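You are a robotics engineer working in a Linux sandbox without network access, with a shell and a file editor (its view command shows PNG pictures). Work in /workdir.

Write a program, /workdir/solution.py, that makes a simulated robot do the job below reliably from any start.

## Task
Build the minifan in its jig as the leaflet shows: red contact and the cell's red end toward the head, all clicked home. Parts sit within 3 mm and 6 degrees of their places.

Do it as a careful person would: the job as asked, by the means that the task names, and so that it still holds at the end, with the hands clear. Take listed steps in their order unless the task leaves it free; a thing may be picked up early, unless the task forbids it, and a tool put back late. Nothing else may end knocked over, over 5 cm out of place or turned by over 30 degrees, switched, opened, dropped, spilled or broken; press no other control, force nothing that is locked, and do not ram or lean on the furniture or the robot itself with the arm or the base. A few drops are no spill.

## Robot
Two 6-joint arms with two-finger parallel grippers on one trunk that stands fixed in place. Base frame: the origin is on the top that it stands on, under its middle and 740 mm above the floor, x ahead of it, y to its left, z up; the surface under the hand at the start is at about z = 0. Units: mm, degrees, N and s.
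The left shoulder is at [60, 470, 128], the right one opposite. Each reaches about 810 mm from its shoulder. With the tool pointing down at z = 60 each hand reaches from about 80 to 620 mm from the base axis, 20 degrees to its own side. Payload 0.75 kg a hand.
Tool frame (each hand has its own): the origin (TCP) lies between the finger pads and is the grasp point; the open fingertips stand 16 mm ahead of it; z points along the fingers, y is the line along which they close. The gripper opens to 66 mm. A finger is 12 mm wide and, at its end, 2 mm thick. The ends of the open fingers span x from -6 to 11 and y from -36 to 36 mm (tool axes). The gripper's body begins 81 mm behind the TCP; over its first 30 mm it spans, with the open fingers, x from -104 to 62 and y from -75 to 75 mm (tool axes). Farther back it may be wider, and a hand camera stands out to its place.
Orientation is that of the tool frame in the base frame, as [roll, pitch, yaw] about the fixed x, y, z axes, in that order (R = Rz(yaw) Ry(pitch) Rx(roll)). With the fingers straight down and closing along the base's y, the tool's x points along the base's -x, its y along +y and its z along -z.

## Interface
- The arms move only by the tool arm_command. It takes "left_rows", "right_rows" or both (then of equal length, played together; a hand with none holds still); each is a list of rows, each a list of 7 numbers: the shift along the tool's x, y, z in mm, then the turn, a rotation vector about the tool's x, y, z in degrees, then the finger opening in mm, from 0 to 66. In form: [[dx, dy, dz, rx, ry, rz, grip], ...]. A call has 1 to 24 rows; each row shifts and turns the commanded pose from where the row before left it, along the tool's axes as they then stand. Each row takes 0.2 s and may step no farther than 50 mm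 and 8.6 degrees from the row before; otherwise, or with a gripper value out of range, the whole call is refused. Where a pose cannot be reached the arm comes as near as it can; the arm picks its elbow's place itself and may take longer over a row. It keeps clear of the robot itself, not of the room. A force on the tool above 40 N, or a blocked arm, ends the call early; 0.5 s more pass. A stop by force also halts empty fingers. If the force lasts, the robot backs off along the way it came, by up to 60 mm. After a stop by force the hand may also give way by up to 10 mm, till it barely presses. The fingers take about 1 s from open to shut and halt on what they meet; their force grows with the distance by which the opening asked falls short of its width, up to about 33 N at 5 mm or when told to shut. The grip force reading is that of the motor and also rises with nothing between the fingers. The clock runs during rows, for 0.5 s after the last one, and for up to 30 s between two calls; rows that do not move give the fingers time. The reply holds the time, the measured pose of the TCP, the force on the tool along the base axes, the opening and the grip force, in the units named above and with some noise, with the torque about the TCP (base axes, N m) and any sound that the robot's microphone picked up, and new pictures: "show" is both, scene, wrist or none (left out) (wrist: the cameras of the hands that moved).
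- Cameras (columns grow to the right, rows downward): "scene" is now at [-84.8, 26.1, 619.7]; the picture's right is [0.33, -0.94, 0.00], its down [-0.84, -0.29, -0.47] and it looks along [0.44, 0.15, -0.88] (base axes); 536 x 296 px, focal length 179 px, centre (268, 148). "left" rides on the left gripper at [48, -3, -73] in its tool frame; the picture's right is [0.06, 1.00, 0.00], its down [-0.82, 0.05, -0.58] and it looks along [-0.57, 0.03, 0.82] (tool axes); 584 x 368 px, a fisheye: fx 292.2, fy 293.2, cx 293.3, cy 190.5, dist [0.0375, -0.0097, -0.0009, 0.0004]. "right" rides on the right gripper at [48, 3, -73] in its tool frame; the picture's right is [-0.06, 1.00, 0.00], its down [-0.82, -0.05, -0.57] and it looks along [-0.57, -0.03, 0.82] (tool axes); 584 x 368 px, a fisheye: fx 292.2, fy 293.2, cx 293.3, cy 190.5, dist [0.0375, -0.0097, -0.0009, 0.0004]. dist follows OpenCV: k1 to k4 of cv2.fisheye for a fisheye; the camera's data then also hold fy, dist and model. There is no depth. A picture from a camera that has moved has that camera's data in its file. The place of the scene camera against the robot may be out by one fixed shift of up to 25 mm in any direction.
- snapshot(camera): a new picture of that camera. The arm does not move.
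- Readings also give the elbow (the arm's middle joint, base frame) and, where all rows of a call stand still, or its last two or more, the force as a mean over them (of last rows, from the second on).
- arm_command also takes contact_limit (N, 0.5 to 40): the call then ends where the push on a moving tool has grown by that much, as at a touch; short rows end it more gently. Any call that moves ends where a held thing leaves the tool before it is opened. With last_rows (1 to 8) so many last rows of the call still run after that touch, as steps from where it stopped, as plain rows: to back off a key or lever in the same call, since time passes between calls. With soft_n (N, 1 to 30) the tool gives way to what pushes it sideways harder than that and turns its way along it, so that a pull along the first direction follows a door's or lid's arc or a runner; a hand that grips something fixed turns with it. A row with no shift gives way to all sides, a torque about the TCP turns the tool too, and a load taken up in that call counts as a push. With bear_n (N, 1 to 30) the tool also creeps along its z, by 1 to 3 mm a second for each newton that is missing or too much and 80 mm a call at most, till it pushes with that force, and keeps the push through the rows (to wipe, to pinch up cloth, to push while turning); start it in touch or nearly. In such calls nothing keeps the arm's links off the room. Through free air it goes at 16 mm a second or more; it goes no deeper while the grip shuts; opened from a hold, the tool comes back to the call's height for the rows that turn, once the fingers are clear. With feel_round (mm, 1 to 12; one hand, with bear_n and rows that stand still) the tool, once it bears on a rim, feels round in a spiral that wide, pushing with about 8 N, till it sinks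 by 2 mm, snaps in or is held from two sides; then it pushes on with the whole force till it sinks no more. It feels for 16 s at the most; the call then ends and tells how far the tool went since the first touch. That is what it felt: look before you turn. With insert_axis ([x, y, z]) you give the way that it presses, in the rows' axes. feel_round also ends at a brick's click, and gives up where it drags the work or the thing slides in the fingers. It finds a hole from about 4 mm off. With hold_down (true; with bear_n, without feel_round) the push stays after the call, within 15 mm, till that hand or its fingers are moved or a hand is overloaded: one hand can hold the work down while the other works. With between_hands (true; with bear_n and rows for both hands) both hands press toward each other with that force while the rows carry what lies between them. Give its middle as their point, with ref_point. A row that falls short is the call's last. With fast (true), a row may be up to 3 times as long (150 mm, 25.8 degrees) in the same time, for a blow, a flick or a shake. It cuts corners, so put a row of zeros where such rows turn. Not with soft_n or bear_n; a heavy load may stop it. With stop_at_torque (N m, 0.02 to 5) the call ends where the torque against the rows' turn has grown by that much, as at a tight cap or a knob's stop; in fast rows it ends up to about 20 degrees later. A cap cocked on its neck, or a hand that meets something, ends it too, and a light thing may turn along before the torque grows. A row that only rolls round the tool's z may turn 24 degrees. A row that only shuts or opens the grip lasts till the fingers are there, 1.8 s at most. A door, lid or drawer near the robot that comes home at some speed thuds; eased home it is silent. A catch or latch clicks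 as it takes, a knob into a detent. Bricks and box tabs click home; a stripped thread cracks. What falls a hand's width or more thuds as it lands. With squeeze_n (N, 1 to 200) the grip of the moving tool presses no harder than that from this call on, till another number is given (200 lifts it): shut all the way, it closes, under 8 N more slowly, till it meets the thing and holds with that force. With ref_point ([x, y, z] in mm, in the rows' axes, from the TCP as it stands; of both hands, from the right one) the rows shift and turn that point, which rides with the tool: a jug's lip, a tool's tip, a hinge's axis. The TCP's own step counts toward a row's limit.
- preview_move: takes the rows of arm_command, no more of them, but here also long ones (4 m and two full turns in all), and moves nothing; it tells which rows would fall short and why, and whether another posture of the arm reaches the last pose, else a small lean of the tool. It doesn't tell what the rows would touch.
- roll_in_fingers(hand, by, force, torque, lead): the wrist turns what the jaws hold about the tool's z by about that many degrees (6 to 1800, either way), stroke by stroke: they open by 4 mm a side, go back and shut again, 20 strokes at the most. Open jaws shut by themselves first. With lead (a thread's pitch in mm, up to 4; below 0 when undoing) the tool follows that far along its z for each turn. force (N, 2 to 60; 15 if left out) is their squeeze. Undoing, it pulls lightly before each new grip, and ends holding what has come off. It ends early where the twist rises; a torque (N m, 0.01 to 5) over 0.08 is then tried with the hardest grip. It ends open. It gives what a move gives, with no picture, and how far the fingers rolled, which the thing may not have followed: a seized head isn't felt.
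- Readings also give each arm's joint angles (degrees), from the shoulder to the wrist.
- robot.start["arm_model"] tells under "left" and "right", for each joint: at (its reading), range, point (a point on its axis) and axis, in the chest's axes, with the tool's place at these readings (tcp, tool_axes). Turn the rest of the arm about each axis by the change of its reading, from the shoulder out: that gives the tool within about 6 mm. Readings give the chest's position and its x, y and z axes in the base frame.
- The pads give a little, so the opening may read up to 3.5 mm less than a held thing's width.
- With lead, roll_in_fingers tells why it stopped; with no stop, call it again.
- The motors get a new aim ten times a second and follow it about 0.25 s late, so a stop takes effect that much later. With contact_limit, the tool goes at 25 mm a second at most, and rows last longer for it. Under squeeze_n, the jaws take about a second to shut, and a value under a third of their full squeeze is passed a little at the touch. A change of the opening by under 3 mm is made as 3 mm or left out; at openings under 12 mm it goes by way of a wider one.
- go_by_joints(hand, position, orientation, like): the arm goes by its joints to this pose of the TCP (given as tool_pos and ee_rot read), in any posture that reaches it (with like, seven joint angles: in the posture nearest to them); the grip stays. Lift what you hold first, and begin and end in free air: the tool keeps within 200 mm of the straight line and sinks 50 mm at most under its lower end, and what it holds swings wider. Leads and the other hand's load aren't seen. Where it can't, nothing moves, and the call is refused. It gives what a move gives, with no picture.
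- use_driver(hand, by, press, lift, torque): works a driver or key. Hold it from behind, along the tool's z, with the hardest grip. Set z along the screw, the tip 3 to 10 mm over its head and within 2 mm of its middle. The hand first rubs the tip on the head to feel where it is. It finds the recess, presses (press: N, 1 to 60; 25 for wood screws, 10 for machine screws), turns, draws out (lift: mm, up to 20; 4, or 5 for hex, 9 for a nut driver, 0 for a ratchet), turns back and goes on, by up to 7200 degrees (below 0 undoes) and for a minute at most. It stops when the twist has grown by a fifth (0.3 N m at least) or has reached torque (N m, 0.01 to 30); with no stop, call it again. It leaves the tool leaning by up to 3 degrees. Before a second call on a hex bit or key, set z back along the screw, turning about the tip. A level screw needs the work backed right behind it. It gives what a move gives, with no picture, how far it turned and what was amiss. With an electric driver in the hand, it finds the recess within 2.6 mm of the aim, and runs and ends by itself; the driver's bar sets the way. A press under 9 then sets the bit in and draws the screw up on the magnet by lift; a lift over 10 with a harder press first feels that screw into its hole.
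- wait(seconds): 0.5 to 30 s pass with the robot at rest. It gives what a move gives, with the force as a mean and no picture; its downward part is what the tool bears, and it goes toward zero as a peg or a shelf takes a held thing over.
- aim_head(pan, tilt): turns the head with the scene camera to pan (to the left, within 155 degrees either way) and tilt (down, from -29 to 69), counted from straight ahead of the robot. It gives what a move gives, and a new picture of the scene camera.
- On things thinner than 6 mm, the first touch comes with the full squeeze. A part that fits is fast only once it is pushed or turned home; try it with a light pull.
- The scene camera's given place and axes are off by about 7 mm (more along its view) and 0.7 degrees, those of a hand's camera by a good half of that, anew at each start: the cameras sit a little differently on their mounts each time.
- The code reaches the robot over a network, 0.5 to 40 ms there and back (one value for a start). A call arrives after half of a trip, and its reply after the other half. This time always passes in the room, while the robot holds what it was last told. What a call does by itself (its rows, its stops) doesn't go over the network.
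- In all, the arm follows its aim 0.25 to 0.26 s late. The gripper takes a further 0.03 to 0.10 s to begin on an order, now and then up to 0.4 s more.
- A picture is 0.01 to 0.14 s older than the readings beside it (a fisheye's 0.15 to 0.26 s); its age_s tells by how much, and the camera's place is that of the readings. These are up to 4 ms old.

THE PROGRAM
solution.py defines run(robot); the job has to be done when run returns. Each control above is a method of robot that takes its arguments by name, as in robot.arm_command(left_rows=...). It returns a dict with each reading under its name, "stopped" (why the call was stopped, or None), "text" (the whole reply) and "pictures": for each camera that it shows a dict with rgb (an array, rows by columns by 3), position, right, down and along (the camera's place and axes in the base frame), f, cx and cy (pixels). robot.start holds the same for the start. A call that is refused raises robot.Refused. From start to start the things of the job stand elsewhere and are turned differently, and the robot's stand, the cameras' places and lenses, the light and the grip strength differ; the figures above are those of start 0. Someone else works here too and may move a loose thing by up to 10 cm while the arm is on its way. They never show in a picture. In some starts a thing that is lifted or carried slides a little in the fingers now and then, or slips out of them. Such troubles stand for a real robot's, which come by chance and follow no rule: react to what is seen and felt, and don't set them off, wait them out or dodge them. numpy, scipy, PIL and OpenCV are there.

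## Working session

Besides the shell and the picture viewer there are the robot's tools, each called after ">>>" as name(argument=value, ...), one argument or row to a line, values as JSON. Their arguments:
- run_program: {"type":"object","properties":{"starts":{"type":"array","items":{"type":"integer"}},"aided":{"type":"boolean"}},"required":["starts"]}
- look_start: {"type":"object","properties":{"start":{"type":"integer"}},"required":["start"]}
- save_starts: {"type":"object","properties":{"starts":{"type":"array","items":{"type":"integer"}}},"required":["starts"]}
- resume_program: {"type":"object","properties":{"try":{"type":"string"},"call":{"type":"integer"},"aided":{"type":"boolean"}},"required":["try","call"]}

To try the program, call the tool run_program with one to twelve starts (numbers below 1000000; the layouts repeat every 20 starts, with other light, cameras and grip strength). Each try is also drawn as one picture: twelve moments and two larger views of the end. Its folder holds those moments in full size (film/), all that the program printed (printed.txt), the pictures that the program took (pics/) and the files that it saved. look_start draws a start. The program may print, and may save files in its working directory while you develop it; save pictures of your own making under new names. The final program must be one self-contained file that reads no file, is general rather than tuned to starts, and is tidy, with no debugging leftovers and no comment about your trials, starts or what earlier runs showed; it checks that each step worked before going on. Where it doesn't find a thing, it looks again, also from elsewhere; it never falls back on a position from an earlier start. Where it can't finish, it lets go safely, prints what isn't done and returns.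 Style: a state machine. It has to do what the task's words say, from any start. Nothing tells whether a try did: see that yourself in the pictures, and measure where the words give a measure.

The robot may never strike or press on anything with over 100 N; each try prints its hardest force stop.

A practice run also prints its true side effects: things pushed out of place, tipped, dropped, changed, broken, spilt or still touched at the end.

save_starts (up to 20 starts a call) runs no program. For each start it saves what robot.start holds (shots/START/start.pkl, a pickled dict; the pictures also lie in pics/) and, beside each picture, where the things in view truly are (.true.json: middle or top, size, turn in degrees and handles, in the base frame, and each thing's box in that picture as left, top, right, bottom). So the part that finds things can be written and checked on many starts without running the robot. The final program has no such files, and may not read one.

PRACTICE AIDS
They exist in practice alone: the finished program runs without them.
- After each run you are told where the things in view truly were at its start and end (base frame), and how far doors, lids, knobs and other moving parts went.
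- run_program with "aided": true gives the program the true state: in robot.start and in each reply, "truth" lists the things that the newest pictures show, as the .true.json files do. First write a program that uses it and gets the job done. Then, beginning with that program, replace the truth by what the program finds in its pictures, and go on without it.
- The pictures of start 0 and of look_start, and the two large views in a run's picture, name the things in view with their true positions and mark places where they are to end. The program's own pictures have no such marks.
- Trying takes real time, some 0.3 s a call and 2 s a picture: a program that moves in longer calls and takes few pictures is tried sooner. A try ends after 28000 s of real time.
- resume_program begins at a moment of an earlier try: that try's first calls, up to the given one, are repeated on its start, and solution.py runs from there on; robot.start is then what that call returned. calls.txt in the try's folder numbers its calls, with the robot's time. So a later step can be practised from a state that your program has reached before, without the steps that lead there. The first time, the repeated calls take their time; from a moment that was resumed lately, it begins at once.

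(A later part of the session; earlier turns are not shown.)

```bash
cd /workdir; cat src/a_geom.py src/b_model.py
```

```text
from dataclasses import dataclass

import cv2
import numpy as np
from scipy.spatial import ConvexHull
from scipy.spatial.transform import Rotation


class Stopped(Exception):
    """A move ended early or could not be made."""


# ---------------------------------------------------------------- poses

def pose(xyz=(0, 0, 0), rpy=(0, 0, 0)):
    T = np.eye(4)
    T[:3, :3] = Rotation.from_euler("xyz", rpy, degrees=True).as_matrix()
    T[:3, 3] = xyz
    return T


def inv(T):
    S = np.eye(4)
    S[:3, :3] = T[:3, :3].T
    S[:3, 3] = -T[:3, :3].T @ T[:3, 3]
    return S


def twist(v):
    """The pose of a shift v[:3] (mm) and a rotation vector v[3:] (degrees)."""
    T = np.eye(4)
    T[:3, :3] = Rotation.from_rotvec(v[3:], degrees=True).as_matrix()
    T[:3, 3] = v[:3]
    return T


def untwist(T):
    return np.r_[T[:3, 3], Rotation.from_matrix(T[:3, :3]).as_rotvec(degrees=True)]


def difference(goal, T):
    """The shift and turn from T to goal, along the axes that both are given in."""
    turn = Rotation.from_matrix(goal[:3, :3] @ T[:3, :3].T)
    return np.r_[goal[:3, 3] - T[:3, 3], turn.as_rotvec(degrees=True)]


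def apply(T, points):
    return np.asarray(points, float) @ T[:3, :3].T + T[:3, 3]


def yaw_of(T):
    return float(np.degrees(np.arctan2(T[1, 0] - T[0, 1], T[0, 0] + T[1, 1])))


def tilt_of(T):
    return float(np.degrees(np.arccos(np.clip(T[2, 2], -1, 1))))


def wrap(angle, period=360.0):
    return (angle + period / 2) % period - period / 2


def norm(v):
    return float(np.linalg.norm(v))


# ---------------------------------------------------------------- solids

class Solid:
    """A convex solid (cut by planes and maybe a cylinder about its z) with round bores."""

    def __init__(self, paint, normals, offsets, outline, radius=None, bores=(), at=None):
        self.paint = list(PAINTS).index(paint)
        self.normals = np.asarray(normals, float)
        self.offsets = np.asarray(offsets, float)
        self.outline = np.asarray(outline, float)
        self.radius = radius
        self.bores = bores
        self.at = np.eye(4) if at is None else at


def hull(paint, points, bores=(), at=None):
    points = np.asarray(points, float)
    planes = np.unique(ConvexHull(points).equations.round(5), axis=0)
    first, second = np.triu_indices(len(points), 1)
    shares = np.linspace(0, 1, 2 + int(np.ptp(points, axis=0).max() / 25))[:, None, None]
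    outline = (points[first] * shares + points[second] * (1 - shares)).reshape(-1, 3)
    return Solid(paint, planes[:, :3], -planes[:, 3], np.unique(outline, axis=0), None, bores, at)


def box(paint, xs, ys, zs, bores=(), at=None):
    return hull(paint, [(x, y, z) for x in xs for y in ys for z in zs], bores, at)


def disc(paint, radius, zs, bore=0, at=None):
    turn = np.radians(np.arange(0, 360, 20))
    outline = [(1.02 * radius * np.cos(a), 1.02 * radius * np.sin(a), z) for a in turn for z in zs]
    bores = [(0, 0, bore)] if bore else ()
    return Solid(paint, [(0, 0, -1), (0, 0, 1)], [-zs[0], zs[1]], outline, radius, bores, at)


def cylinder_hits(eye, rays, radius):
    """Inverse distances at which rays enter and leave a cylinder about z (0 where they miss)."""
    a = float(eye[0] ** 2 + eye[1] ** 2 - radius ** 2) or 1e-6
    b = float(eye[0]) * rays[0] + float(eye[1]) * rays[1]
    square = b * b - a * (rays[0] ** 2 + rays[1] ** 2)
    root = np.sqrt(np.maximum(square, 0))
    leave = (-b - root) / a
    if a < 0:
        return np.full_like(b, 1e3), leave
    return np.where(square > 0, (root - b) / a, 0), leave


def cast(solid, eye, rays):
    """Inverse distance and surface normal where rays (3 x n) from eye meet the solid."""
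    gaps = solid.offsets - solid.normals @ eye
    gaps[np.abs(gaps) < 1e-4] = 1e-4
    front = gaps < 0
    hits = (solid.normals / gaps[:, None]).astype(np.float32) @ rays
    enter = np.full(rays.shape[1], 1e3, np.float32)
    face = np.zeros(rays.shape[1], np.int8)
    for k in np.flatnonzero(front):
        later = hits[k] < enter
        np.copyto(enter, hits[k], where=later)
        face[later] = k
    leave = hits[~front].max(axis=0, initial=1e-6)
    if solid.radius:
        wall, back = cylinder_hits(eye, rays, solid.radius)
        face[wall < enter] = -1
        enter, leave = np.minimum(enter, wall), np.maximum(leave, back)
    for k, (x, y, radius) in enumerate(solid.bores):
        wall, back = cylinder_hits(eye - (x, y, 0), rays, radius)
        inside = (wall > enter) & (back < enter)
        enter = np.where(inside, back, enter)
        face[inside] = -2 - k
    enter[(enter <= leave) | (enter > 1)] = 0
    return enter, face


# ---------------------------------------------------------------- camera

def camera_pose(picture):
    T = pose(picture["position"])
    axes = np.c_[picture["right"], picture["down"], picture["along"]]
    T[:3, :3] = Rotation.from_matrix(axes).as_matrix()
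    return T


class Lens:
    """The fisheye of a hand camera, for pictures shrunk by a whole factor."""

    def __init__(self, picture, shrink=1):
        self.shrink = shrink
        self.height, self.width = (n // shrink for n in picture["rgb"].shape[:2])
        self.focal = np.array([picture["f"], picture["fy"]]) / shrink
        self.centre = (np.array([picture["cx"], picture["cy"]]) + 0.5) / shrink - 0.5
        self.series = np.r_[np.asarray(picture["dist"])[::-1], 1.0]
        grid = np.stack(np.meshgrid(np.arange(self.width), np.arange(self.height)), -1)
        self.rays = np.moveaxis(self.ray(grid), -1, 0).astype(np.float32).copy()
        self.usable = self.rays[2] > np.cos(np.radians(58))

    def ray(self, pixels):
        xy = (pixels - self.centre) / self.focal
        bent = np.maximum(np.linalg.norm(xy, axis=-1, keepdims=True), 1e-9)
        angle = bent
        for _ in range(6):
            angle = bent / np.polyval(self.series, angle ** 2)
        return np.concatenate([xy * np.sin(angle) / bent, np.cos(angle)], -1)

    def project(self, points):
        across = np.maximum(np.hypot(points[..., :1], points[..., 1:2]), 1e-9)
        angle = np.arctan2(across, points[..., 2:])
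        bent = angle * np.polyval(self.series, np.minimum(angle, 1.5) ** 2)
        return points[..., :2] * (bent / across) * self.focal + self.centre


class Drawing:
    """What a lens would see of bodies, each given as (solids, pose in the camera's frame)."""

    def __init__(self, lens, bodies, up):
        shape = (lens.height, lens.width)
        self.near = np.zeros(shape, np.float32)
        self.body = np.full(shape, -1, np.int16)
        self.paint = np.zeros(shape, np.int16)
        self.light = np.zeros(shape, np.float32)
        for index, (solids, T) in enumerate(bodies):
            for solid in solids:
                self.add(lens, solid, T @ solid.at, index, up)

    def add(self, lens, solid, T, index, up):
        outline = apply(T, solid.outline)
        outline = outline[outline[:, 2] > 0]
        if not len(outline):
            return
        pixels = lens.project(outline)
        x0, y0 = np.maximum(pixels.min(0) - 2, 0).astype(int)
        x1, y1 = np.minimum(pixels.max(0) + 4, (lens.width, lens.height)).astype(int)
        if x1 <= x0 or y1 <= y0:
            return
        area = np.s_[y0:y1, x0:x1]
        rays = T[:3, :3].T.astype(np.float32) @ lens.rays[:, y0:y1, x0:x1].reshape(3, -1)
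        near, face = cast(solid, inv(T)[:3, 3], rays)
        near, face = near.reshape(y1 - y0, -1), face.reshape(y1 - y0, -1)
        shown = near > self.near[area]
        facing = np.maximum(solid.normals @ T[:3, :3].T @ up, 0)
        light = np.r_[facing, np.zeros(len(solid.bores) + 1)].astype(np.float32)[face]
        if solid.radius and abs(T[:3, 2] @ up) < 0.7:
            spots = inv(T)[:2, 3:] + rays[:2] / np.maximum(near.ravel(), 1e-6)
            rounded = np.clip((up @ T[:3, :2]) @ spots / solid.radius, 0, 1).reshape(near.shape)
            light = np.where(face == -1, rounded, light)
        np.copyto(self.near[area], near, where=shown)
        np.copyto(self.body[area], index, where=shown)
        np.copyto(self.paint[area], solid.paint, where=shown)
        np.copyto(self.light[area], light, where=shown, casting="unsafe")


# ---------------------------------------------------------------- the kit, the jig and the hand
# The jig's frame has its origin on the board under the middle of the fan's head, with x from
# the handle to the head. A part's frame has its origin under its middle and the jig's axes.

PAINTS = {
    "table": ((115, 140, 110), (115, 140, 110)),
    "wood": ((195, 155, 100), (125, 95, 60)),
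    "label": ((205, 190, 150), (205, 190, 150)),
    "block": ((150, 98, 58), (85, 55, 32)),
    "teal": ((55, 160, 140), (22, 88, 76)),
    "teal floor": ((45, 128, 112), (22, 88, 76)),
    "gap": ((100, 88, 52), (100, 88, 52)),
    "white": ((200, 195, 182), (130, 124, 112)),
    "lip": ((75, 62, 45), (75, 62, 45)),
    "grey": ((62, 60, 58), (36, 30, 25)),
    "black": ((52, 52, 50), (26, 24, 20)),
    "hole": ((35, 25, 15), (35, 25, 15)),
    "red": ((195, 48, 42), (115, 28, 22)),
    "blue": ((55, 92, 160), (32, 52, 98)),
    "green": ((35, 105, 48), (18, 55, 25)),
    "orange": ((210, 98, 35), (135, 60, 20)),
    "yellow": ((205, 160, 35), (125, 95, 20)),
    "brass": ((170, 128, 35), (125, 90, 20)),
    "steel": ((165, 160, 152), (125, 100, 68)),
    "switch": ((125, 120, 112), (26, 24, 20)),
    "tin": ((135, 110, 75), (115, 90, 55)),
    "finger": ((40, 38, 34), (36, 34, 30)),
    "knuckle": ((40, 38, 34), (36, 34, 30)),
}

# The colours that things are found by: the least and most of each tone, and the paints that pass.
COLOURS = {
    "blue": ((-0.6, -3, 0), (0.05, -0.2, 3), ("blue", "teal", "teal floor")),
    "green": ((-3, 0.05, 0), (-0.08, 0.55, 3), ("green", "teal", "teal floor", "table")),
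    "white": ((-0.1, 0, 2.1), (0.19, 0.29, 3), ("white", "steel", "switch", "label")),
    "yellow": ((0.15, 0.85, 0), (0.5, 3, 3), ("yellow", "brass")),
    "teal": ((-3, -1, 0), (-0.6, 0.03, 3), ("teal", "teal floor")),
    "orange": ((0.58, 0.55, 0), (1.05, 3, 3), ("orange", "block", "red")),
    "red": ((0.85, 0.35, 0), (3, 0.9, 3), ("red",)),
    "dark": ((-0.1, -0.1, 0), (0.33, 0.36, 2.03), ("grey", "black", "hole", "gap", "lip", "switch")),
}


def turned(degrees):
    return pose(rpy=(0, 0, degrees))


def mirrored(paint, xs, ys, zs):
    return [box(paint, xs, side * np.array(ys), zs) for side in (1, -1)]


def spokes(paint, half_width, zs):
    return [box(paint, (18, 50), (-half_width, half_width), zs, at=turned(angle))
            for angle in range(0, 360, 18)]


def holder(x, y):
    """The slotted block that a contact stands in."""
    sides = [((s * 2.6, s * 7.4), (-18.4, 18.4)) for s in (1, -1)]
    ends = [((-7.4, 7.4), (s * 14, s * 18.4)) for s in (1, -1)]
    return [box("block", xs, ys, (0, 5.8), at=pose((x, y, 0))) for xs, ys in sides + ends]


def slot(x, way):
    """The walls round a contact's slot; way points toward the cell."""
    def span(*offsets):
        return [x + way * offset for offset in offsets]
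    return [box("teal", span(-4.7, -2.2), (-19, 19), (0, 9.4)),
            *mirrored("teal", span(-4.7, 7.3), (13.2, 19), (0, 9.4)),
            *mirrored("teal", span(2.2, 7.3), (9.3, 19), (0, 9.4)),
            *mirrored("hole", span(-2.2, 2.2), (9.3, 13.2), (0, FLOOR + 0.1))]


def contact(paint):
    return [box(paint, (-1.8, 1.8), (-12.8, 12.8), (0, 16.9)),
            box("tin", (-2, 2), (-5.1, 5.1), (3, 14.5))]


def finger(side):
    blade = [(-1.5, 0, 16), (8, 0, 16), (-1.5, 2, 16), (8, 2, 16),
             (-21.5, 5.8, -36), (18.8, 5.8, -36), (-21.5, 8, -36), (18.8, 23.5, -36)]
    section = [(19, -33), (27, -41), (28.5, -50), (25, -60), (-30, -60), (-21, -36)]
    knuckle = [(x, y, z) for x, z in section for y in (6.5, 80)]
    return [hull(paint, np.array(points) * (1, side, 1))
            for paint, points in (("finger", blade), ("knuckle", knuckle))]


FINGERS = {side: finger(side) for side in (1, -1)}

BOARD_X, BOARD_Y, BOARD_TOP = (-226.7, 83), (-370, 370), 21
FLOOR = 2.6
SHELL_PLAY = (0.5, 0.5, 0.25)     # how far the shell can shift and turn in the jig

BOARD = [
    box("wood", BOARD_X, BOARD_Y, (-BOARD_TOP, 0)),
    *[box("block", (52.7, 65.9), (-11.1, 11.1), (0, 6.9), at=turned(angle))
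      for angle in (0, 62.4, -62.4, 135, -135)],
    *mirrored("block", (-76.1, -56.8), (20.1, 58.9), (0, 6.9)),
    *mirrored("block", (-172, -139.9), (20.1, 34), (0, 6.9)),
    box("label", (-222, -202), (208, 360), (0, 0.2)),
    *holder(-117, -125), *holder(-117, -205),
    *[box("block", (-27.9, 23.9), (y - 2.8, y + 2.8), (0, 4.8)) for y in (-315.3, -294.7)],
]
SHELL = [
    disc("teal", 52.1, (0, 16), 49.6),
    disc("gap", 50, (0, 0.1)),
    disc("teal floor", 19.8, (0, FLOOR)),
    disc("teal", 14.6, (0, 6.8), 12.2),
    disc("teal floor", 35.9, (0, FLOOR), 33.9),
    *spokes("teal floor", 1.3, (0, FLOOR)),
    box("teal floor", (-177.4, -47), (-20, 20), (0, FLOOR), [(0, 0, 51)]),
    *mirrored("teal", (-177.4, -47.5), (17.9, 20.1), (0, 9.5)),
    *mirrored("teal", (-177.4, -175.7), (4.7, 19), (0, 9.5)),
    *slot(-159.45, 1), *slot(-89.7, -1),
    disc("teal", 2, (0, 11.8), at=pose((-169.7, 0, 0))),
    *[disc(paint, radius, (0, height), at=pose((-60.5, y, 0))) for y in (9.5, -9.5)
      for paint, radius, height in (("teal", 1.7, 9.6), ("teal floor", 3.2, 5.1))],
    box("teal floor", (-80, -77), (-8, 8), (0, 5.1)),
    box("red", (-106.3, -103.5), (-6.3, 6.3), (0, FLOOR + 0.1)),
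    box("red", (-111.2, -98.6), (-1.4, 1.4), (0, FLOOR + 0.1)),
    box("black", (-147.3, -144.5), (-6.3, 6.3), (0, FLOOR + 0.1)),
]
BLADE = [(x, side * y, z) for x, y in ((10, 4.3), (25, 9.5), (36, 11.5), (41.5, 8.5), (44, 0.5))
         for side in (1, -1) for z in (-0.6, 0.6)]
LYING = pose((0, 0, 9.1), (0, 90, 0))


@dataclass(eq=False)
class Part:
    """A part of the kit: how it looks, where it belongs and how it is handled."""

    name: str
    solids: list
    colour: str               # the colour that it is found by
    period: float             # the turn after which it looks the same, 0 if it is round
    seat: tuple               # its place in the finished fan
    mouth: float              # how far above its seat it first meets the fan
    grip: tuple               # where the middle of the fingertips goes
    width: float              # its width between the fingers
    clicks: bool = False      # whether it latches, or just sits in its place
    any_side: bool = False    # whether the fingers may close along any line, not only along y

    @property
    def outline(self):
        return np.concatenate([apply(solid.at, solid.outline) for solid in self.solids])


KIT = [
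    Part("motor",
         [disc("steel", 12, (0, 12.3)), disc("brass", 3.7, (1, 16.3)), disc("brass", 2.4, (1, 24.5))],
         "white", 0, (0, 0, FLOOR), 4.2, (0, 0, 7.5), 24, any_side=True),
    Part("motor clamp",
         [disc("grey", 17.3, (0, 15.3), 4.8), disc("hole", 9, (0, 1))],
         "dark", 0, (0, 0, 2.3), 9, (0, 0, 6), 34.6, clicks=True, any_side=True),
    Part("rotor",
         [disc("yellow", 12.6, (0, 14.6)),
          *[hull("yellow", BLADE, at=turned(angle) @ pose((0, 0, 4.5), (20, 0, 0)))
            for angle in range(-90, 270, 72)]],
         "yellow", 72, (0, 0, 19.8), 7.3, (0, 0, 9.5), 25.2, clicks=True, any_side=True),
    Part("grille",
         [disc("white", 52.1, (3.9, 27.5), 49.5), disc("lip", 49.3, (0, 3.9), 47.3),
          disc("white", 19.2, (25.2, 27.5)), disc("white", 36, (25.2, 27.5), 33.8),
          disc("white", 12.9, (25.2, 36.7)), *spokes("white", 1.4, (25.2, 27.5))],
         "white", 18, (0, 0, 10.3), 5.7, (0, 0, 31), 25.8, clicks=True, any_side=True),
    Part("centre cap",
         [disc("teal", 15.7, (0, 11.2))],
         "teal", 0, (0, 0, 38.4), 8.6, (0, 0, 4.5), 31.4, clicks=True, any_side=True),
    Part("circuit board",
         [box("green", (-11.8, 11.8), (-14, 14), (0, 2.1), [(7.5, 9.4, 2.1), (7.5, -9.4, 2.1)]),
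          box("switch", (-6, 6), (-6, 6), (1, 10.1)), disc("black", 2.4, (1, 14.6)),
          box("steel", (-11.8, -8), (-3.6, 3.6), (1, 4.4))],
         "green", 360, (-68, 0, 5.3), 4.5, (0, 0, 5.5), 12),
    Part("button",
         [disc("orange", 6.5, (0, 11.5))],
         "orange", 0, (-68, 0, 15.5), 4.4, (0, 0, 5), 13, clicks=True, any_side=True),
    Part("switch cover",
         [box("white", (-15.2, 15.2), (-20, 20), (4.3, 19.9)), disc("hole", 7.1, (5, 20)),
          box("lip", (-13.2, 13.2), (-17.7, 17.7), (0, 5))],
         "white", 180, (-68, 0, 4.5), 6, (0, 0, 10), 40, clicks=True),
    Part("red contact", contact("red"), "red", 180, (-89.7, 0, FLOOR), 6.8, (0, 0, 11), 25.6),
    Part("black contact", contact("black"), "dark", 180, (-159.45, 0, FLOOR), 6.8, (0, 0, 11), 25.6),
    Part("cell",
         [disc("blue", 9.1, (-32.4, 21.3), at=LYING), disc("red", 9.1, (21.3, 32.4), at=LYING),
          disc("tin", 7, (-32.5, 0), at=LYING)],
         "blue", 360, (-124.55, 0, FLOOR), 16.9, (0, 0, 8.5), 18.2),
    Part("strap eye",
         [box("orange", (4.6, 15.4), (-7.1, 7.1), (0, 13.1), [(10, 0, 2.2)]),
          disc("orange", 8.2, (1.1, 6.7), 4.1, at=pose((-7.5, 0, 0))),
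          box("orange", (-1.5, 5.6), (-4.2, 4.2), (1.1, 6.7))],
         "orange", 360, (-179.7, 0, FLOOR), 9.2, (10, 0, 9.5), 14.2),
    Part("battery lid",
         [box("white", (-47.1, 47.1), (-20, 20), (4.4, 20.1)),
          box("lip", (-45.1, 45.1), (-17.7, 17.7), (0, 5))],
         "white", 180, (-130.5, 0, 4.4), 16.3, (0, 0, 10), 40, clicks=True),
]
```

```bash
cd /workdir; cat src/c_align.py src/d_arm.py
```

```text
# ---------------------------------------------------------------- fitting models to pictures

def tones(rgb):
    """Two hue channels, which shadows hardly change, and a damped brightness."""
    mix = np.array([[1.4, -1.4, 0], [0.5, 0.5, -1], [0.15, 0.15, 0.15]], np.float32)
    return cv2.transform(np.log(rgb + 16), mix)


def blur(image, sigma):
    return cv2.GaussianBlur(image, (0, 0), sigma)


def grown(mask, margin):
    return cv2.dilate(mask.astype(np.uint8), np.ones((2 * margin + 1,) * 2, np.uint8)) > 0


def sample(image, pixels):
    pixels = pixels.astype(np.float32)
    return cv2.remap(image, pixels[..., 0], pixels[..., 1], cv2.INTER_LINEAR,
                     borderMode=cv2.BORDER_REPLICATE)


def painted(paints, names):
    return np.isin(paints, [list(PAINTS).index(name) for name in names])


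def colour_cast(drawing, rgb):
    wood = painted(drawing.paint, ["wood"])
    if wood.sum() < 200:
        return np.ones(3, np.float32)
    return (np.median(rgb[wood][::7], axis=0) / PAINTS["wood"][0]).astype(np.float32)


def coloured(seen, colour):
    least, most, _ = COLOURS[colour]
    return cv2.inRange(seen, least, most) > 0


def colour_in(drawing, rgb):
    """The drawing in colours, under the light and colour cast that the board shows."""
    table = np.array(list(PAINTS.values()), np.float32)
    top, side = table[drawing.paint, 0], table[drawing.paint, 1]
    image = side + (top - side) * drawing.light[..., None]
    return np.minimum(image * colour_cast(drawing, rgb), 255)


def find_edges(model, drawing, lens, spacing):
    """Pixels on the drawn edges, their normals, and the pixel of the surface that makes each."""
    gx, gy = cv2.Sobel(model, cv2.CV_32F, 1, 0) / 8, cv2.Sobel(model, cv2.CV_32F, 0, 1) / 8
    total = np.ones((1, 3), np.float32)
    xx, yy, xy = (cv2.transform(a * b, total) for a, b in ((gx, gx), (gy, gy), (gx, gy)))
    strength = np.sqrt(xx + yy)
    rows, cols = np.nonzero((strength > 0.02) & lens.usable)
    angle = 0.5 * np.arctan2(2 * xy[rows, cols], xx[rows, cols] - yy[rows, cols])
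    pixels, normals = np.c_[cols, rows], np.c_[np.cos(angle), np.sin(angle)]
    keep = np.where(np.abs(normals[:, 0]) > 0.707, rows, cols) % spacing == 0
    keep &= (pixels > 3).all(1) & (pixels < (lens.width - 4, lens.height - 4)).all(1)
    pixels, normals = pixels[keep], normals[keep]
    if len(pixels):
        ridge = sample(strength, pixels[:, None] + normals[:, None] * [[-1], [0], [1]])
        keep = (ridge[:, 1] > ridge[:, 0]) & (ridge[:, 1] >= ridge[:, 2])
        pixels, normals = pixels[keep], normals[keep]
    beside = np.rint(pixels[:, None] + normals[:, None] * [[-1.4], [0], [1.4]]).astype(int)
    nearest = drawing.near[beside[..., 1], beside[..., 0]].argmax(1)
    return pixels, normals, beside[np.arange(len(pixels)), nearest]


def match_edges(model, seen, pixels, normals, step, reach):
    """How well the picture across each edge matches the drawing, for a range of shifts."""
    half = 8
    along = np.arange(-half - reach, half + reach + 1) * step
    lines = pixels[:, None] + normals[:, None] * along[:, None]
    drawn = sample(model, lines[:, reach:-reach])
    drawn = drawn - drawn.mean(1, keepdims=True)
    found = np.lib.stride_tricks.sliding_window_view(sample(seen, lines), 2 * half + 1, axis=1)
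    found = found - found.mean(-1, keepdims=True)
    drawn_power = (drawn ** 2).sum((1, 2))[:, None]
    found_power = np.einsum("nsck,nsck->ns", found, found)
    product = np.einsum("nkc,nsck->ns", drawn, found)
    likeness = product / np.sqrt(drawn_power * (found_power + 0.12 * drawn_power + 0.01))
    return along[half:-half], likeness


class Fit:
    """The parameters with which a model of the scene best explains one picture.

    place(x) gives the bodies for parameters x, whose prior is 0 +- spread. Only the edges of
    the first bodies (their number is "trusted") count; the others just hide what is behind them.
    """

    STAGES = {"wide": (2, 2.0, 1.4, 12), "near": (2, 1.0, 0.6, 8), "fine": (1, 1.1, 0.5, 7)}

    def __init__(self, rgb, lenses, place, trusted, spread, up, stages):
        self.rgb, self.lenses, self.place, self.trusted, self.up = rgb, lenses, place, trusted, up
        self.spread = np.asarray(spread, float)
        self.x = np.zeros(len(self.spread))
        self.cover = np.diag(self.spread ** 2)
        self.body, self.likeness = np.zeros(0, int), np.zeros(0)
        for stage in stages:
            self.refine(*self.STAGES[stage])

    def refine(self, shrink, sigma, step, reach):
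        lens = self.lenses[shrink]
        rgb = cv2.resize(self.rgb, (lens.width, lens.height), interpolation=cv2.INTER_AREA)
        rgb = rgb.astype(np.float32)
        bodies = self.place(self.x)
        drawing = self.drawing = Drawing(lens, bodies, self.up)
        model = tones(blur(colour_in(drawing, rgb), sigma))
        seen = tones(blur(rgb, np.sqrt(max(sigma ** 2 - (0.9 / shrink) ** 2, 0.3))))
        pixels, normals, source = find_edges(model, drawing, lens, 2)
        keep = ~grown(painted(drawing.paint, ["knuckle"]), 3)[pixels[:, 1], pixels[:, 0]]
        keep &= np.isin(drawing.body[source[:, 1], source[:, 0]], range(self.trusted))
        pixels, normals, source = pixels[keep], normals[keep], source[keep]
        if len(pixels) < 10:
            return
        body = drawing.body[source[:, 1], source[:, 0]]
        points = lens.ray(pixels) / drawing.near[source[:, 1], source[:, 0], None]
        backs = [inv(T) for _, T in bodies]

        def shifts(x):
            moves = np.array([T @ back for (_, T), back in zip(self.place(x), backs)])[body]
            moved = np.einsum("nij,nj->ni", moves[:, :3, :3], points) + moves[:, :3, 3]
            return ((lens.project(moved) - pixels) * normals).sum(1)

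        slopes = np.stack([shifts(self.x + d) for d in 0.01 * np.eye(len(self.x))], 1) / 0.01
        offsets, likeness = match_edges(model, seen, pixels, normals, step, reach)
        odds = np.exp(14 * (likeness - 0.6))
        change = np.zeros(len(self.x))
        prior = np.diag(self.spread ** -2.0)
        for width in np.geomspace(0.6 * reach * step, 1.6 * step, 9):
            expected = slopes @ change
            belief = odds * np.exp(-0.5 * ((offsets - expected[:, None]) / width) ** 2)
            mass = belief.sum(1) + 1e-9
            target = belief @ offsets / mass
            doubt = belief @ offsets ** 2 / mass - target ** 2
            weight = mass / (mass + 8 * width / step) / (1.0 + 2 * doubt)
            weight /= 1 + ((target - expected) / width) ** 2
            system = slopes.T @ (slopes * weight[:, None]) + prior
            change = np.linalg.solve(system, slopes.T @ (weight * target) - prior @ self.x)
        self.x = self.x + change
        self.cover = np.linalg.inv(prior + (system - prior) / 4)
        close = np.abs(offsets - (slopes @ change)[:, None]) <= 2.1 * step
        self.body, self.likeness = body, np.where(close, likeness, -1).max(1)
        self.debug = (pixels, normals, target - slopes @ change, weight, model, seen)

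    def support(self, bodies):
        """How many edge points of some bodies the picture bears out, and their share."""
        good = self.likeness[np.isin(self.body, bodies)] > 0.6
        return int(good.sum()), float(good.mean()) if len(good) else 0.0


# ---------------------------------------------------------------- the arms

class Chain:
    """The kinematics of one arm in the base frame, as its motors read them."""

    JOINTS = [0, 1, 3, 4, 5, 6]

    def __init__(self, model, chest):
        self.rest = np.array(model["at"])[self.JOINTS]
        self.limits = np.array(model["range"])[self.JOINTS]
        self.points = np.array(model["point"])[self.JOINTS] + chest
        axes = np.array(model["axis"])[self.JOINTS]
        self.axes = axes / np.linalg.norm(axes, axis=1, keepdims=True)
        self.tool = pose(np.array(model["tcp"]) + chest)
        self.tool[:3, :3] = Rotation.from_matrix(np.array(model["tool_axes"]).T).as_matrix()

    def forward(self, q):
        """The tool's pose, and its shift and turn (base axes) for a degree of each joint."""
        turns = Rotation.from_rotvec(self.axes * (q - self.rest)[:, None], degrees=True).as_matrix()
        T, axes, points = np.eye(4), np.zeros((6, 3)), np.zeros((6, 3))
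        for k, turn in enumerate(turns):
            axes[k], points[k] = T[:3, :3] @ self.axes[k], apply(T, self.points[k])
            T[:3, :3] = T[:3, :3] @ turn
            T[:3, 3] = points[k] - T[:3, :3] @ self.points[k]
        T = T @ self.tool
        return T, np.c_[np.radians(np.cross(axes, T[:3, 3] - points)), axes].T

    def solve(self, goal, q):
        """The joints near q that come closest to a pose, and by how much they miss it."""
        for _ in range(40):
            T, jacobian = self.forward(q)
            miss = difference(goal, T)
            if norm(miss) < 1e-3:
                break
            step = np.linalg.solve(jacobian.T @ jacobian + 1e-3 * np.eye(6), jacobian.T @ miss)
            q = q + step / max(1, np.abs(step).max() / 20)
            q[:5] = np.clip(q[:5], *self.limits[:5].T)
        return q, norm(miss)


class Calibration:
    """Where a hand truly is in the jig's frame, learnt from its pictures by a Kalman filter.

    The state holds the error of the jig's pose, the joints' zero errors, the error of the
    hand's mount and a small local error that is forgotten as the hand moves on.
    """

    SPREAD = np.r_[30, 30, 4, 0.5, 0.5, 4, 1, 1.5, 1.5, 3, 3, 3,
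                   1.5, 1.5, 1.5, 0.5, 0.5, 0.5, 0.3, 0.3, 0.3, 0.15, 0.15, 0.15]

    def __init__(self, chain, jig):
        self.chain, self.jig = chain, jig
        self.state, self.cover = np.zeros(24), np.diag(self.SPREAD ** 2)

    def frames(self, state):
        return twist(state[:6]) @ inv(self.jig), twist(state[12:18]) @ twist(state[18:])

    def hand(self, q, state=None):
        state = self.state if state is None else state
        base, mount = self.frames(state)
        return base @ self.chain.forward(q + state[6:12])[0] @ mount

    def joints(self, hand, q):
        base, mount = self.frames(self.state)
        q, miss = self.chain.solve(inv(base) @ hand @ inv(mount), q + self.state[6:12])
        return q - self.state[6:12], miss

    def forget(self, distance):
        kept = np.ones(24)
        kept[18:] = np.exp(-distance / 40)
        self.state = self.state * kept
        self.cover = self.cover * np.outer(kept, kept) + np.diag((1 - kept ** 2) * self.SPREAD ** 2)

    def loosen(self):
        """Allows for the shell having shifted in the jig under a push."""
        self.cover[[0, 1, 5], [0, 1, 5]] += np.square(SHELL_PLAY)

    def doubt(self, q):
        """A root of the covariance of the hand's pose, and the state's gain for it."""
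        back = inv(self.hand(q))
        slopes = np.stack([untwist(back @ self.hand(q, self.state + d))
                           for d in 0.01 * np.eye(24)], 1) / 0.01
        root = np.linalg.cholesky(slopes @ self.cover @ slopes.T)
        return root, self.cover @ slopes.T @ np.linalg.inv(root).T

    def learn(self, gain, found, cover):
        self.state = self.state + gain @ found
        self.cover = self.cover - gain @ (np.eye(6) - cover) @ gain.T


class Arm:
    """One arm, moved in the jig's frame with its joints' sag and friction made up for."""

    STIFFNESS = np.radians([600, 320, 380, 70, 75, 30])       # N m a degree
    FRICTION = np.array([0.1, 0.8, 0.3, 0.1, 0.2, 0.1])       # degrees of lag, at first guess
    SCATTER = np.array([0.05, 0.2, 0.2, 0.15, 0.2, 0.2])      # how that lag varies between moves
    DEAD = np.array([0.02, 0.08, 0.06, 0.06, 0.06, 0.15])     # moves that are not worth making

    def __init__(self, robot, side):
        start = robot.start
        self.robot, self.side = robot, side
        self.sign = 1 if side == "left" else -1
        self.chain = Chain(start["arm_model"][side], np.array(start["chest position"]))
        self.calibration = Calibration(self.chain, pose((0, 0, BOARD_TOP)))
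        self.read(start)
        self.command, self.opening = self.tool, 66.0
        self.way = np.zeros(6)
        self.lag = np.c_[np.zeros(6), self.FRICTION]
        self.lag_cover = np.array([np.diag([f + 0.2, 0.4 * f]) ** 2 for f in self.FRICTION])
        picture = start["pictures"][side]
        self.lenses = {shrink: Lens(picture, shrink) for shrink in (1, 2)}
        self.camera = inv(self.tool) @ camera_pose(picture)
        self.snapped = False

    @property
    def hand(self):
        return self.calibration.hand(self.q)

    def read(self, reply):
        self.tool = pose(reply[self.side + "_tool_pos"], reply[self.side + "_ee_rot"])
        angles = np.array(reply[self.side + "_joint angles"])[Chain.JOINTS]
        self.q = self.chain.solve(self.tool, angles)[0]
        self.force = np.array(reply[self.side + "_force"])
        self.gap = reply[self.side + "_finger_gap"]

    def send(self, rows, **options):
        before = self.tool
        reply = self.robot.arm_command(**{self.side + "_rows": rows}, **options)
        self.read(reply)
        self.calibration.forget(norm(untwist(inv(before) @ self.tool) * (1, 1, 1, 2, 2, 2)))
        self.snapped |= "snap" in str(reply.get("heard"))
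        if reply["stopped"] or "out of reach" in reply["text"]:
            self.command = self.tool
            raise Stopped(reply["stopped"] or "out of reach")
        return reply

    def play(self, poses, still=0, **options):
        """Commands the tool through poses in the base frame, then lets it rest for some rows."""
        steps = []
        for goal in poses:
            count = int(max(np.linalg.norm(untwist(inv(self.command) @ goal).reshape(2, 3), axis=1)
                            / (45, 8))) + 1
            for left in range(count, 0, -1):
                steps.append(untwist(inv(self.command) @ goal) / left)
                self.command = self.command @ twist(steps[-1])
        rows = [[*map(float, step), self.opening] for step in steps + [np.zeros(6)] * still]
        for first in range(0, len(rows), 24):
            reply = self.send(rows[first:first + 24], **options)
        return reply

    def picture(self):
        return self.play([], 1, show="wrist")["pictures"][self.side]["rgb"]

    def open(self, opening):
        self.opening = float(opening)
        self.play([], 2)

    def aim(self, q, push=0.0):
        """The command that brings the joints to q and has them push down with a force."""
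        load = self.chain.forward(q)[1][2] * -push / np.radians(1000) / self.STIFFNESS
        need = q + load - self.q
        self.way = np.where(np.abs(need) > self.DEAD, np.sign(need), self.way)
        return self.chain.forward(q + load + self.lag[:, 0] + self.way * self.lag[:, 1])[0]

    def learn_lag(self, q, moved):
        for k, cover in enumerate(self.lag_cover):
            cover[0, 0] += (0.5 * self.SCATTER[k]) ** 2 + (self.FRICTION[k] * min(moved, 300) / 600) ** 2
            slope = np.array([1, self.way[k]])
            gain = cover @ slope / (slope @ cover @ slope + self.SCATTER[k] ** 2)
            self.lag[k] += gain * np.clip(q[k] - self.q[k], -2, 2)
            cover -= np.outer(gain, slope @ cover)
        self.lag[:, 1] = np.clip(self.lag[:, 1], 0.3 * self.FRICTION, 2 * self.FRICTION)

    def outward(self, place):
        """The level direction from the shoulder to a place in the jig's frame."""
        way = place[:2, 3] - apply(inv(self.calibration.jig), self.chain.points[1])[:2]
        return way / norm(way)

    def posture(self, hand):
        """The joints for a pose of the hand, with its roll in range, or None."""
        seed = np.array([40, 20, 80, 0, 70, 0.0])
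        turn = yaw_of(hand @ inv(self.calibration.hand(seed)))
        seed[5] = turn * np.sign(self.chain.axes[5, 2])
        q, miss = self.calibration.joints(hand, seed)
        q[5] = wrap(q[5])
        return q if miss < 0.1 else None

    def in_reach(self, hand):
        """A pose, drawn toward the shoulder if the arm would be stretched out there."""
        for _ in range(30):
            q = self.posture(hand)
            if q is not None and q[2] > 25:
                break
            hand = pose((*(-5 * self.outward(hand)), 0)) @ hand
        return hand

    def move(self, goal, speed=150):
        """Takes the hand straight to a pose through free air, at a speed in mm a second."""
        start, first = self.hand, self.q
        last = self.posture(goal)
        if last is None:
            raise Stopped("out of reach")
        distance = norm(goal[:3, 3] - start[:3, 3])
        count = int(max(distance / speed / 0.2, np.abs(last - first)[3:].max() / 7)) + 1
        poses = []
        for share in np.linspace(0, 1, count + 1)[1:]:
            q = first + share * (last - first)
            between = self.calibration.hand(q)
            between[:3, 3] = start[:3, 3] + share * (goal[:3, 3] - start[:3, 3])
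            poses.append(self.aim(self.calibration.joints(between, q)[0]))
        self.play(poses)
        self.learn_lag(last, distance)

    def nudge(self, goal, pivot, weights, push=0.0):
        """One small correction toward a pose; the stiffest joints are asked the least."""
        hand = self.hand @ pose(pivot)
        jacobian = np.stack([difference(self.calibration.hand(self.q + d) @ pose(pivot), hand)
                             for d in 0.01 * np.eye(6)], 1) / 0.01 * weights[:, None]
        miss = difference(goal @ pose(pivot), hand) * weights
        effort = np.diag([2, 3, 2, 0.7, 0.7, 0.3]) ** 2
        q = self.q + np.linalg.solve(jacobian.T @ jacobian + effort, jacobian.T @ miss)
        self.play([self.aim(q, push)])
        return q

    def ease(self):
        """Stops pushing, without moving."""
        self.play([self.chain.forward(self.q + self.lag[:, 0])[0]])

    def settle(self, goal, pivot, across, height, tries=10):
        """Corrects the hand until a point that it carries is within limits of where it belongs."""
        limits = np.array([across, across, height, 1.0, 1.0, 1.0])
        for _ in range(tries):
            miss = difference(goal @ pose(pivot), self.hand @ pose(pivot)) / limits
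            if max(norm(miss[:2]), *np.abs(miss[2:])) < 1:
                return True
            self.learn_lag(self.nudge(goal, pivot, 3 / limits), 0)
        return False
```

```bash
cd /workdir; cat src/e_see.py src/f_plan.py
```

```text
# ---------------------------------------------------------------- looking

COARSE = ("wide", "wide", "wide", "near", "near", "fine")
CLOSE = ("wide", "near", "fine", "fine")
FINE = ("fine", "fine")
LYING_DOUBT = (4, 4, 0.1, 0.1, 0.1, 8)


def finger_bodies(T, gap):
    return [(FINGERS[side], T @ pose((0, side * gap / 2, 0))) for side in (1, -1)]


def patches(mask, least):
    count, labels, stats, _ = cv2.connectedComponentsWithStats(grown(mask, 1).astype(np.uint8))
    found = [mask & (labels == k) for k in range(1, count) if stats[k, cv2.CC_STAT_AREA] >= least]
    return [patch for patch in found if patch.sum() >= least]


def on_level(rays, camera, height):
    """Where rays (3 x ...) of a camera meet a level plane, and the area that each pixel covers."""
    rays = np.moveaxis(rays, 0, -1) @ camera[:3, :3].T
    reach = (camera[2, 3] - height) / np.maximum(-rays[..., 2], 0.05)
    return camera[:3, 3] + rays * reach[..., None], reach ** 3 / (camera[2, 3] - height)


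class View:
    """One picture from a hand's camera, and what can be told from it."""

    def __init__(self, arm, places):
        self.arm, self.places = arm, places
        self.rgb = arm.picture()
        self.lens = arm.lenses[1]

    @property
    def camera(self):
        return self.arm.hand @ self.arm.camera

    def bodies(self, hand, parts, play=(0, 0, 0)):
        back = inv(hand @ self.arm.camera)
        return ([(BOARD, back @ pose((*play[:2], 0), (0, 0, play[2]))), (SHELL, back)]
                + [(part.solids, back @ self.places[part]) for part in parts]
                + finger_bodies(inv(self.arm.camera), self.arm.gap))

    def fit(self, place, trusted, spread, stages):
        return Fit(self.rgb, self.arm.lenses, place, trusted, spread, self.camera[2, :3], stages)

    def find_fingers(self):
        """Measures where the camera sits on the hand."""
        back = inv(self.arm.camera)
        wall = ([box("wood", (-900, 900), (-900, 900), (300, 301))], np.eye(4))
        grey = np.minimum(self.rgb.max(-1, keepdims=True), 130).repeat(3, -1)
        fit = Fit(grey, self.arm.lenses, lambda x: finger_bodies(back @ twist(x), self.arm.gap) + [wall],
                  2, (4, 4, 4, 0.5, 0.5, 0.5), np.array([0, 0, -1.0]), COARSE + ("fine",))
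        if min(fit.support(0)[1], fit.support(1)[1]) < 0.4:
            return False
        self.arm.camera = inv(back @ twist(fit.x))
        return True

    def find_jig(self):
        """Takes the largest teal patch for the shell, and checks that against the model."""
        self.arm.calibration = Calibration(self.arm.chain, pose((0, 0, BOARD_TOP)))
        spots, areas = on_level(self.lens.rays, self.camera, 5)
        teal = coloured(tones(blur(self.rgb.astype(np.float32), 1)), "teal")
        teal &= self.lens.usable & (np.abs(spots[..., :2]).max(-1) < 700)
        patch = max(patches(teal, 500), key=np.sum, default=None)
        if patch is None:
            return False
        points = spots[patch][:, :2]
        middle = np.average(points, axis=0, weights=areas[patch])
        axis = np.linalg.eigh(np.cov(points.T, aweights=areas[patch]))[1][:, 1]
        middle = middle + axis * np.mean(np.percentile((points - middle) @ axis, (0.3, 99.7)))
        trials = []
        for way in (axis, -axis):
            yaw = np.degrees(np.arctan2(way[1], way[0]))
            jig = pose((*(middle + 62.6 * way), BOARD_TOP), (0, 0, yaw))
            self.arm.calibration = Calibration(self.arm.chain, jig)
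            trials.append((self.measure(stages=COARSE).jig, self.arm.calibration))
        share, self.arm.calibration = max(trials, key=lambda trial: trial[0])
        return share > 0.55

    def measure(self, part=None, place=None, doubt=(), fitted=(), held=False, stages=CLOSE):
        """Finds the hand against the jig and, if given, a part near where it is believed to be.

        A held part's place is counted in the hand's frame, any other's in the jig's.
        """
        arm = self.arm
        hand, (root, gain) = arm.hand, arm.calibration.doubt(arm.q)
        others = sorted((p for p in self.places if p is not part), key=lambda p: p not in fitted)

        def part_place(x):
            return place @ pose(part.grip) @ twist(x[9:]) @ inv(pose(part.grip))

        def scene(x):
            now = hand @ twist(root @ x[:6])
            if part is None:
                return self.bodies(now, others, x[6:9])
            back = inv(arm.camera) if held else inv(now @ arm.camera)
            return [(part.solids, back @ part_place(x))] + self.bodies(now, others, x[6:9])

        first = part is not None
        trusted = first + 2 + sum(p in fitted for p in others)
        fit = self.fit(scene, trusted, np.r_[np.ones(6), SHELL_PLAY, doubt], stages)
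        points, jig = fit.support(range(first, trusted))
        if points > 30 and jig > 0.4:
            arm.calibration.learn(gain, fit.x[:6], fit.cover[:6, :6])
        if part is None:
            return Sight(jig, None, 0, 0)
        return Sight(jig, part_place(fit.x), *fit.support(0))

    def search(self, parts):
        """Looks over the board for parts whose places are not known, and notes those it finds."""
        rgb, known = blur(self.rgb.astype(np.float32), 0.7), None
        for colour, (_, _, paints) in COLOURS.items():
            wanted = [part for part in parts if part.colour == colour]
            if not wanted:
                continue
            if known is None:
                bodies = self.bodies(self.arm.hand, self.places)
                known = Drawing(self.lens, bodies, self.camera[2, :3])
                seen = tones(rgb / colour_cast(known, rgb))
                clear = self.lens.usable & ~grown(known.body >= len(bodies) - 2, 5)
            free = clear & grown(known.body >= 0, 8) & ~grown(painted(known.paint, paints), 2)
            found = [self.identify(wanted, patch, free, clear)
                     for patch in patches(coloured(seen, colour) & free, 12)]
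            for _, part, place in sorted(filter(None, found), key=lambda match: match[0]):
                self.places[part], known = nearest_twin(part, place, np.eye(4)), None

    def identify(self, parts, patch, free, clear):
        """The score, part and place that explain a patch of colour best, or None."""
        guesses = [(overlap, part, place) for part in parts
                   for overlap, place in self.guesses(part, patch, free, clear)]
        matches = []
        for overlap, part, place in sorted(guesses, key=lambda guess: -guess[0])[:5]:
            sight = self.check(part, place)
            if sight.points >= 8 and sight.share > 0.5:
                matches.append((overlap * sight.share ** 2, part, sight.place))
        return max(matches, key=lambda match: match[0], default=None)

    def guesses(self, part, patch, free, clear):
        """The places at which a part would cover a patch of its colour best."""
        camera = self.camera

        def middle(mask):
            return on_level(self.lens.rays[:, mask].mean(1), camera, 10)[0] * (1, 1, 0)

        def drawn(place):
            drawing = Drawing(self.lens, [(part.solids, inv(camera) @ place)], camera[2, :3])
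            mask = painted(drawing.paint, COLOURS[part.colour][2]) & free & (drawing.body == 0)
            return mask & ((drawing.light > 0.5) | ~painted(drawing.paint, ["steel"]))

        def in_full_view(place):
            pixels = self.lens.project(apply(inv(camera) @ place, part.outline))
            return sample(np.pad(clear, 1).astype(np.float32), pixels[None] + 1).mean() > 0.8

        aim, scored = middle(patch), []
        if not on_board(aim, 5) or norm(aim[:2] - camera[:2, 3]) > camera[2, 3]:
            return []
        if not 0.3 < drawn(pose(aim)).sum() / patch.sum() < 4:
            return []
        for yaw in np.arange(0, part.period or 1, min(part.period / 6, 15) or 1):
            place = pose(aim, (0, 0, yaw))
            mask = drawn(place)
            if mask.any():
                place[:3, 3] += aim - middle(mask)
                mask = drawn(place)
            scored.append(((mask & patch).sum() / (mask | patch).sum(), place))
        return [(overlap, place) for k, (overlap, place) in enumerate(scored)
                if overlap >= max(0.33, scored[k - 1][0], scored[(k + 1) % len(scored)][0])
                and in_full_view(place)]

    def check(self, part, place, doubt=LYING_DOUBT, stages=("near",) + FINE, axes=np.eye(4)):
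        """Fits one part alone; its doubt is counted along axes that the part has a pose in."""
        back, pivot = inv(self.camera), pose(part.grip)
        pivot[:3, :3] = axes[:3, :3].T
        rest = self.bodies(self.arm.hand, [other for other in self.places if other is not part])

        def moved(x):
            return place @ pivot @ twist(x) @ inv(pivot)

        fit = self.fit(lambda x: [(part.solids, back @ moved(x))] + rest, 1, doubt, stages)
        return Sight(1.0, moved(fit.x), *fit.support(0))

    def recognise(self, part, loose, fitted):
        """Checks from close by that a part, not one like it, lies about where it was seen."""
        sight = self.measure(part, self.places[part], LYING_DOUBT, fitted, stages=COARSE)
        alike = [other for other in loose if other.colour == part.colour]
        earlier = {other: self.places.pop(other) for other in alike if other in self.places}
        self.search(alike)
        taken = any(norm(self.places[other][:2, 3] - sight.place[:2, 3]) < 15
                    for other in alike if other in self.places)
        if part not in self.places and (taken or sight.share < 0.6):
            return False
        earlier[part] = sight.place
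        for other, place in earlier.items():
            self.places.setdefault(other, place)
        if part.period == 360:
            ways = [self.check(part, self.places[part] @ turned(yaw)) for yaw in (0, 180)]
            self.places[part] = max(ways, key=lambda way: way.points * way.share).place
        return True


@dataclass
class Sight:
    """How much of the jig's outline a picture bore out, and the same for a part and its place."""

    jig: float
    place: np.ndarray
    points: int
    share: float


def on_board(point, margin):
    return (BOARD_X[0] + margin < point[0] < BOARD_X[1] - margin
            and BOARD_Y[0] + margin < point[1] < BOARD_Y[1] - margin)


# ---------------------------------------------------------------- choosing grasps

FINGERTIP = np.array([3.25, 0, 16])
LEANS = (10, 15, 20, 25, 30)
AWKWARD = 6.5


def leaning(point, azimuth, lean):
    """The hand with its fingertips at a point, leaning so that the camera looks down on them."""
    return pose(point, (180, -lean, azimuth)) @ pose(-FINGERTIP)


def raised(T, height):
    return pose((0, 0, height)) @ T


def strain(arm, hand):
    """How near its limits an arm comes at a pose and above it; infinite if too near."""
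    low, high = arm.posture(hand), arm.posture(raised(hand, 50))
    if low is None or high is None or high[2] < 20:
        return np.inf
    if abs(low[5]) > 165 or abs(low[3]) > 80 or not 25 < low[4] < 120:
        return np.inf
    return (max(70 - low[2], 0) / 15) ** 2 + max(abs(low[5]) - 145, 0) / 10 + abs(low[3]) / 40


def finger_points(gap):
    """Points all over the ends of both fingers and the underside of the gripper's body."""
    points = [(x, y, -81) for x in (-104, -50, 0, 62) for y in (-75, 0, 75)]
    for back in (0, 3, 6, 10, 15, 22, 30, 40):
        for x in np.linspace(-1.5 - 0.39 * back, 8 + 0.2 * back, 3):
            for y in (gap / 2, gap / 2 + 2 + 0.41 * back):
                points += [(x, y, 16 - back), (x, -y, 16 - back)]
    return np.array(points)


def distance(points, bodies):
    """About how far the nearest of some points is from bodies, each given as (solids, pose)."""
    least = np.inf
    for solids, T in bodies:
        for solid in solids:
            local = apply(inv(T @ solid.at), points)
            gaps = (local @ solid.normals.T - solid.offsets).max(1)
            if solid.radius:
                gaps = np.maximum(gaps, np.hypot(local[:, 0], local[:, 1]) - solid.radius)
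            for x, y, radius in solid.bores:
                gaps = np.maximum(gaps, radius - np.hypot(local[:, 0] - x, local[:, 1] - y))
            least = min(least, gaps.min())
    return least


@dataclass
class Plan:
    """Which hand takes a part, how it holds it, and where it takes it."""

    cost: float
    arm: Arm
    grasp: np.ndarray
    goal: np.ndarray
    mouth: float = 0.0      # how far above the goal the part may first meet something
    final: bool = False     # whether the goal is the part's seat


def grasps(arm, part, place, obstacles):
    """The cost of each grasp, by azimuth and lean, in which an arm can hold a part at a place."""
    near = [(solids, T) for solids, T in obstacles if norm(T[:2, 3] - place[:2, 3]) < 260
            or not T[:2, 3].any()]
    costs = {}
    for azimuth in range(0, 360, 15 if part.any_side else 180):
        for lean in LEANS:
            hand = place @ leaning(part.grip, azimuth, lean)
            if hand[:2, 0] @ arm.outward(place) > -0.3 and (cost := strain(arm, hand)) < np.inf:
                room = distance(apply(hand, finger_points(part.width + 10)), near)
                costs[azimuth, lean] = cost + abs(lean - 15) / 20 + 2 * max(2 - room, 0)
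    return costs


def best_plan(arms, part, place, goals, obstacles):
    """The easiest way to take a part from a place to one of some goals, or None."""
    plans = []
    for arm in arms:
        taking = grasps(arm, part, place, obstacles)
        for goal in goals if taking else ():
            swing = abs(wrap(yaw_of(goal) - yaw_of(place))) / 100
            plans += [Plan(taking[key] + cost + swing, arm, leaning(part.grip, *key), goal)
                      for key, cost in grasps(arm, part, goal, obstacles).items() if key in taking]
    return min(plans, key=lambda plan: plan.cost, default=None)


def free_spots(part, yaws, obstacles):
    """Places on the board beside the fan where a part can be put down, the nearest first."""
    spots = [pose((x, y, 0), (0, 0, yaw)) for y in (70, -70, 110, -110, 160, -160, 220, -220)
             for x in range(-185, 40, 45) for yaw in yaws]
    return [spot for spot in spots if distance(apply(spot, part.outline), obstacles) > 14
            and all(on_board(point, 3) for point in apply(spot, part.outline))]


def plan_move(arms, part, place, obstacles):
    """The plan that takes a part to its seat or, if that is awkward, to a better place first."""
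    plan = best_plan(arms, part, place, seats(part), obstacles)
    if plan is not None:
        plan.mouth, plan.final = part.mouth, True
        if plan.cost < AWKWARD:
            return plan
    least = np.inf if plan is None else plan.cost - 2
    for spot in free_spots(part, {0, round(yaw_of(place) / 60) * 30}, obstacles)[:16]:
        first = best_plan(arms, part, place, [spot], obstacles)
        second = first and best_plan(arms, part, spot, seats(part), obstacles)
        if second and second.cost < AWKWARD and first.cost + second.cost < least:
            plan, least = first, first.cost + second.cost
    return plan


def centred(part, held):
    """A part's pose in the hand once the fingers have drawn it into their middle."""
    if not part.any_side:
        turn = Rotation.align_vectors([(0, np.sign(held[1, 1]), 0)], [held[:3, 1]])[0]
        pivot = pose(apply(held, part.grip))
        held = pivot @ twist(np.r_[0, 0, 0, turn.as_rotvec(degrees=True)]) @ inv(pivot) @ held
    return pose((0, -apply(held, part.grip)[1], 0)) @ held


def seats(part):
    """The poses in which a part is home: more than one if it looks the same when turned."""
    step = part.period if part.period > 60 else 360
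    return [pose(part.seat, (0, 0, yaw)) for yaw in np.arange(0, 360, step)]


def nearest_twin(part, place, old):
    """Of the places in which a part looks the same, the one that is turned the least from old."""
    turn = yaw_of(inv(place) @ old)
    return place @ turned(turn - wrap(turn, part.period) if part.period else turn)
```

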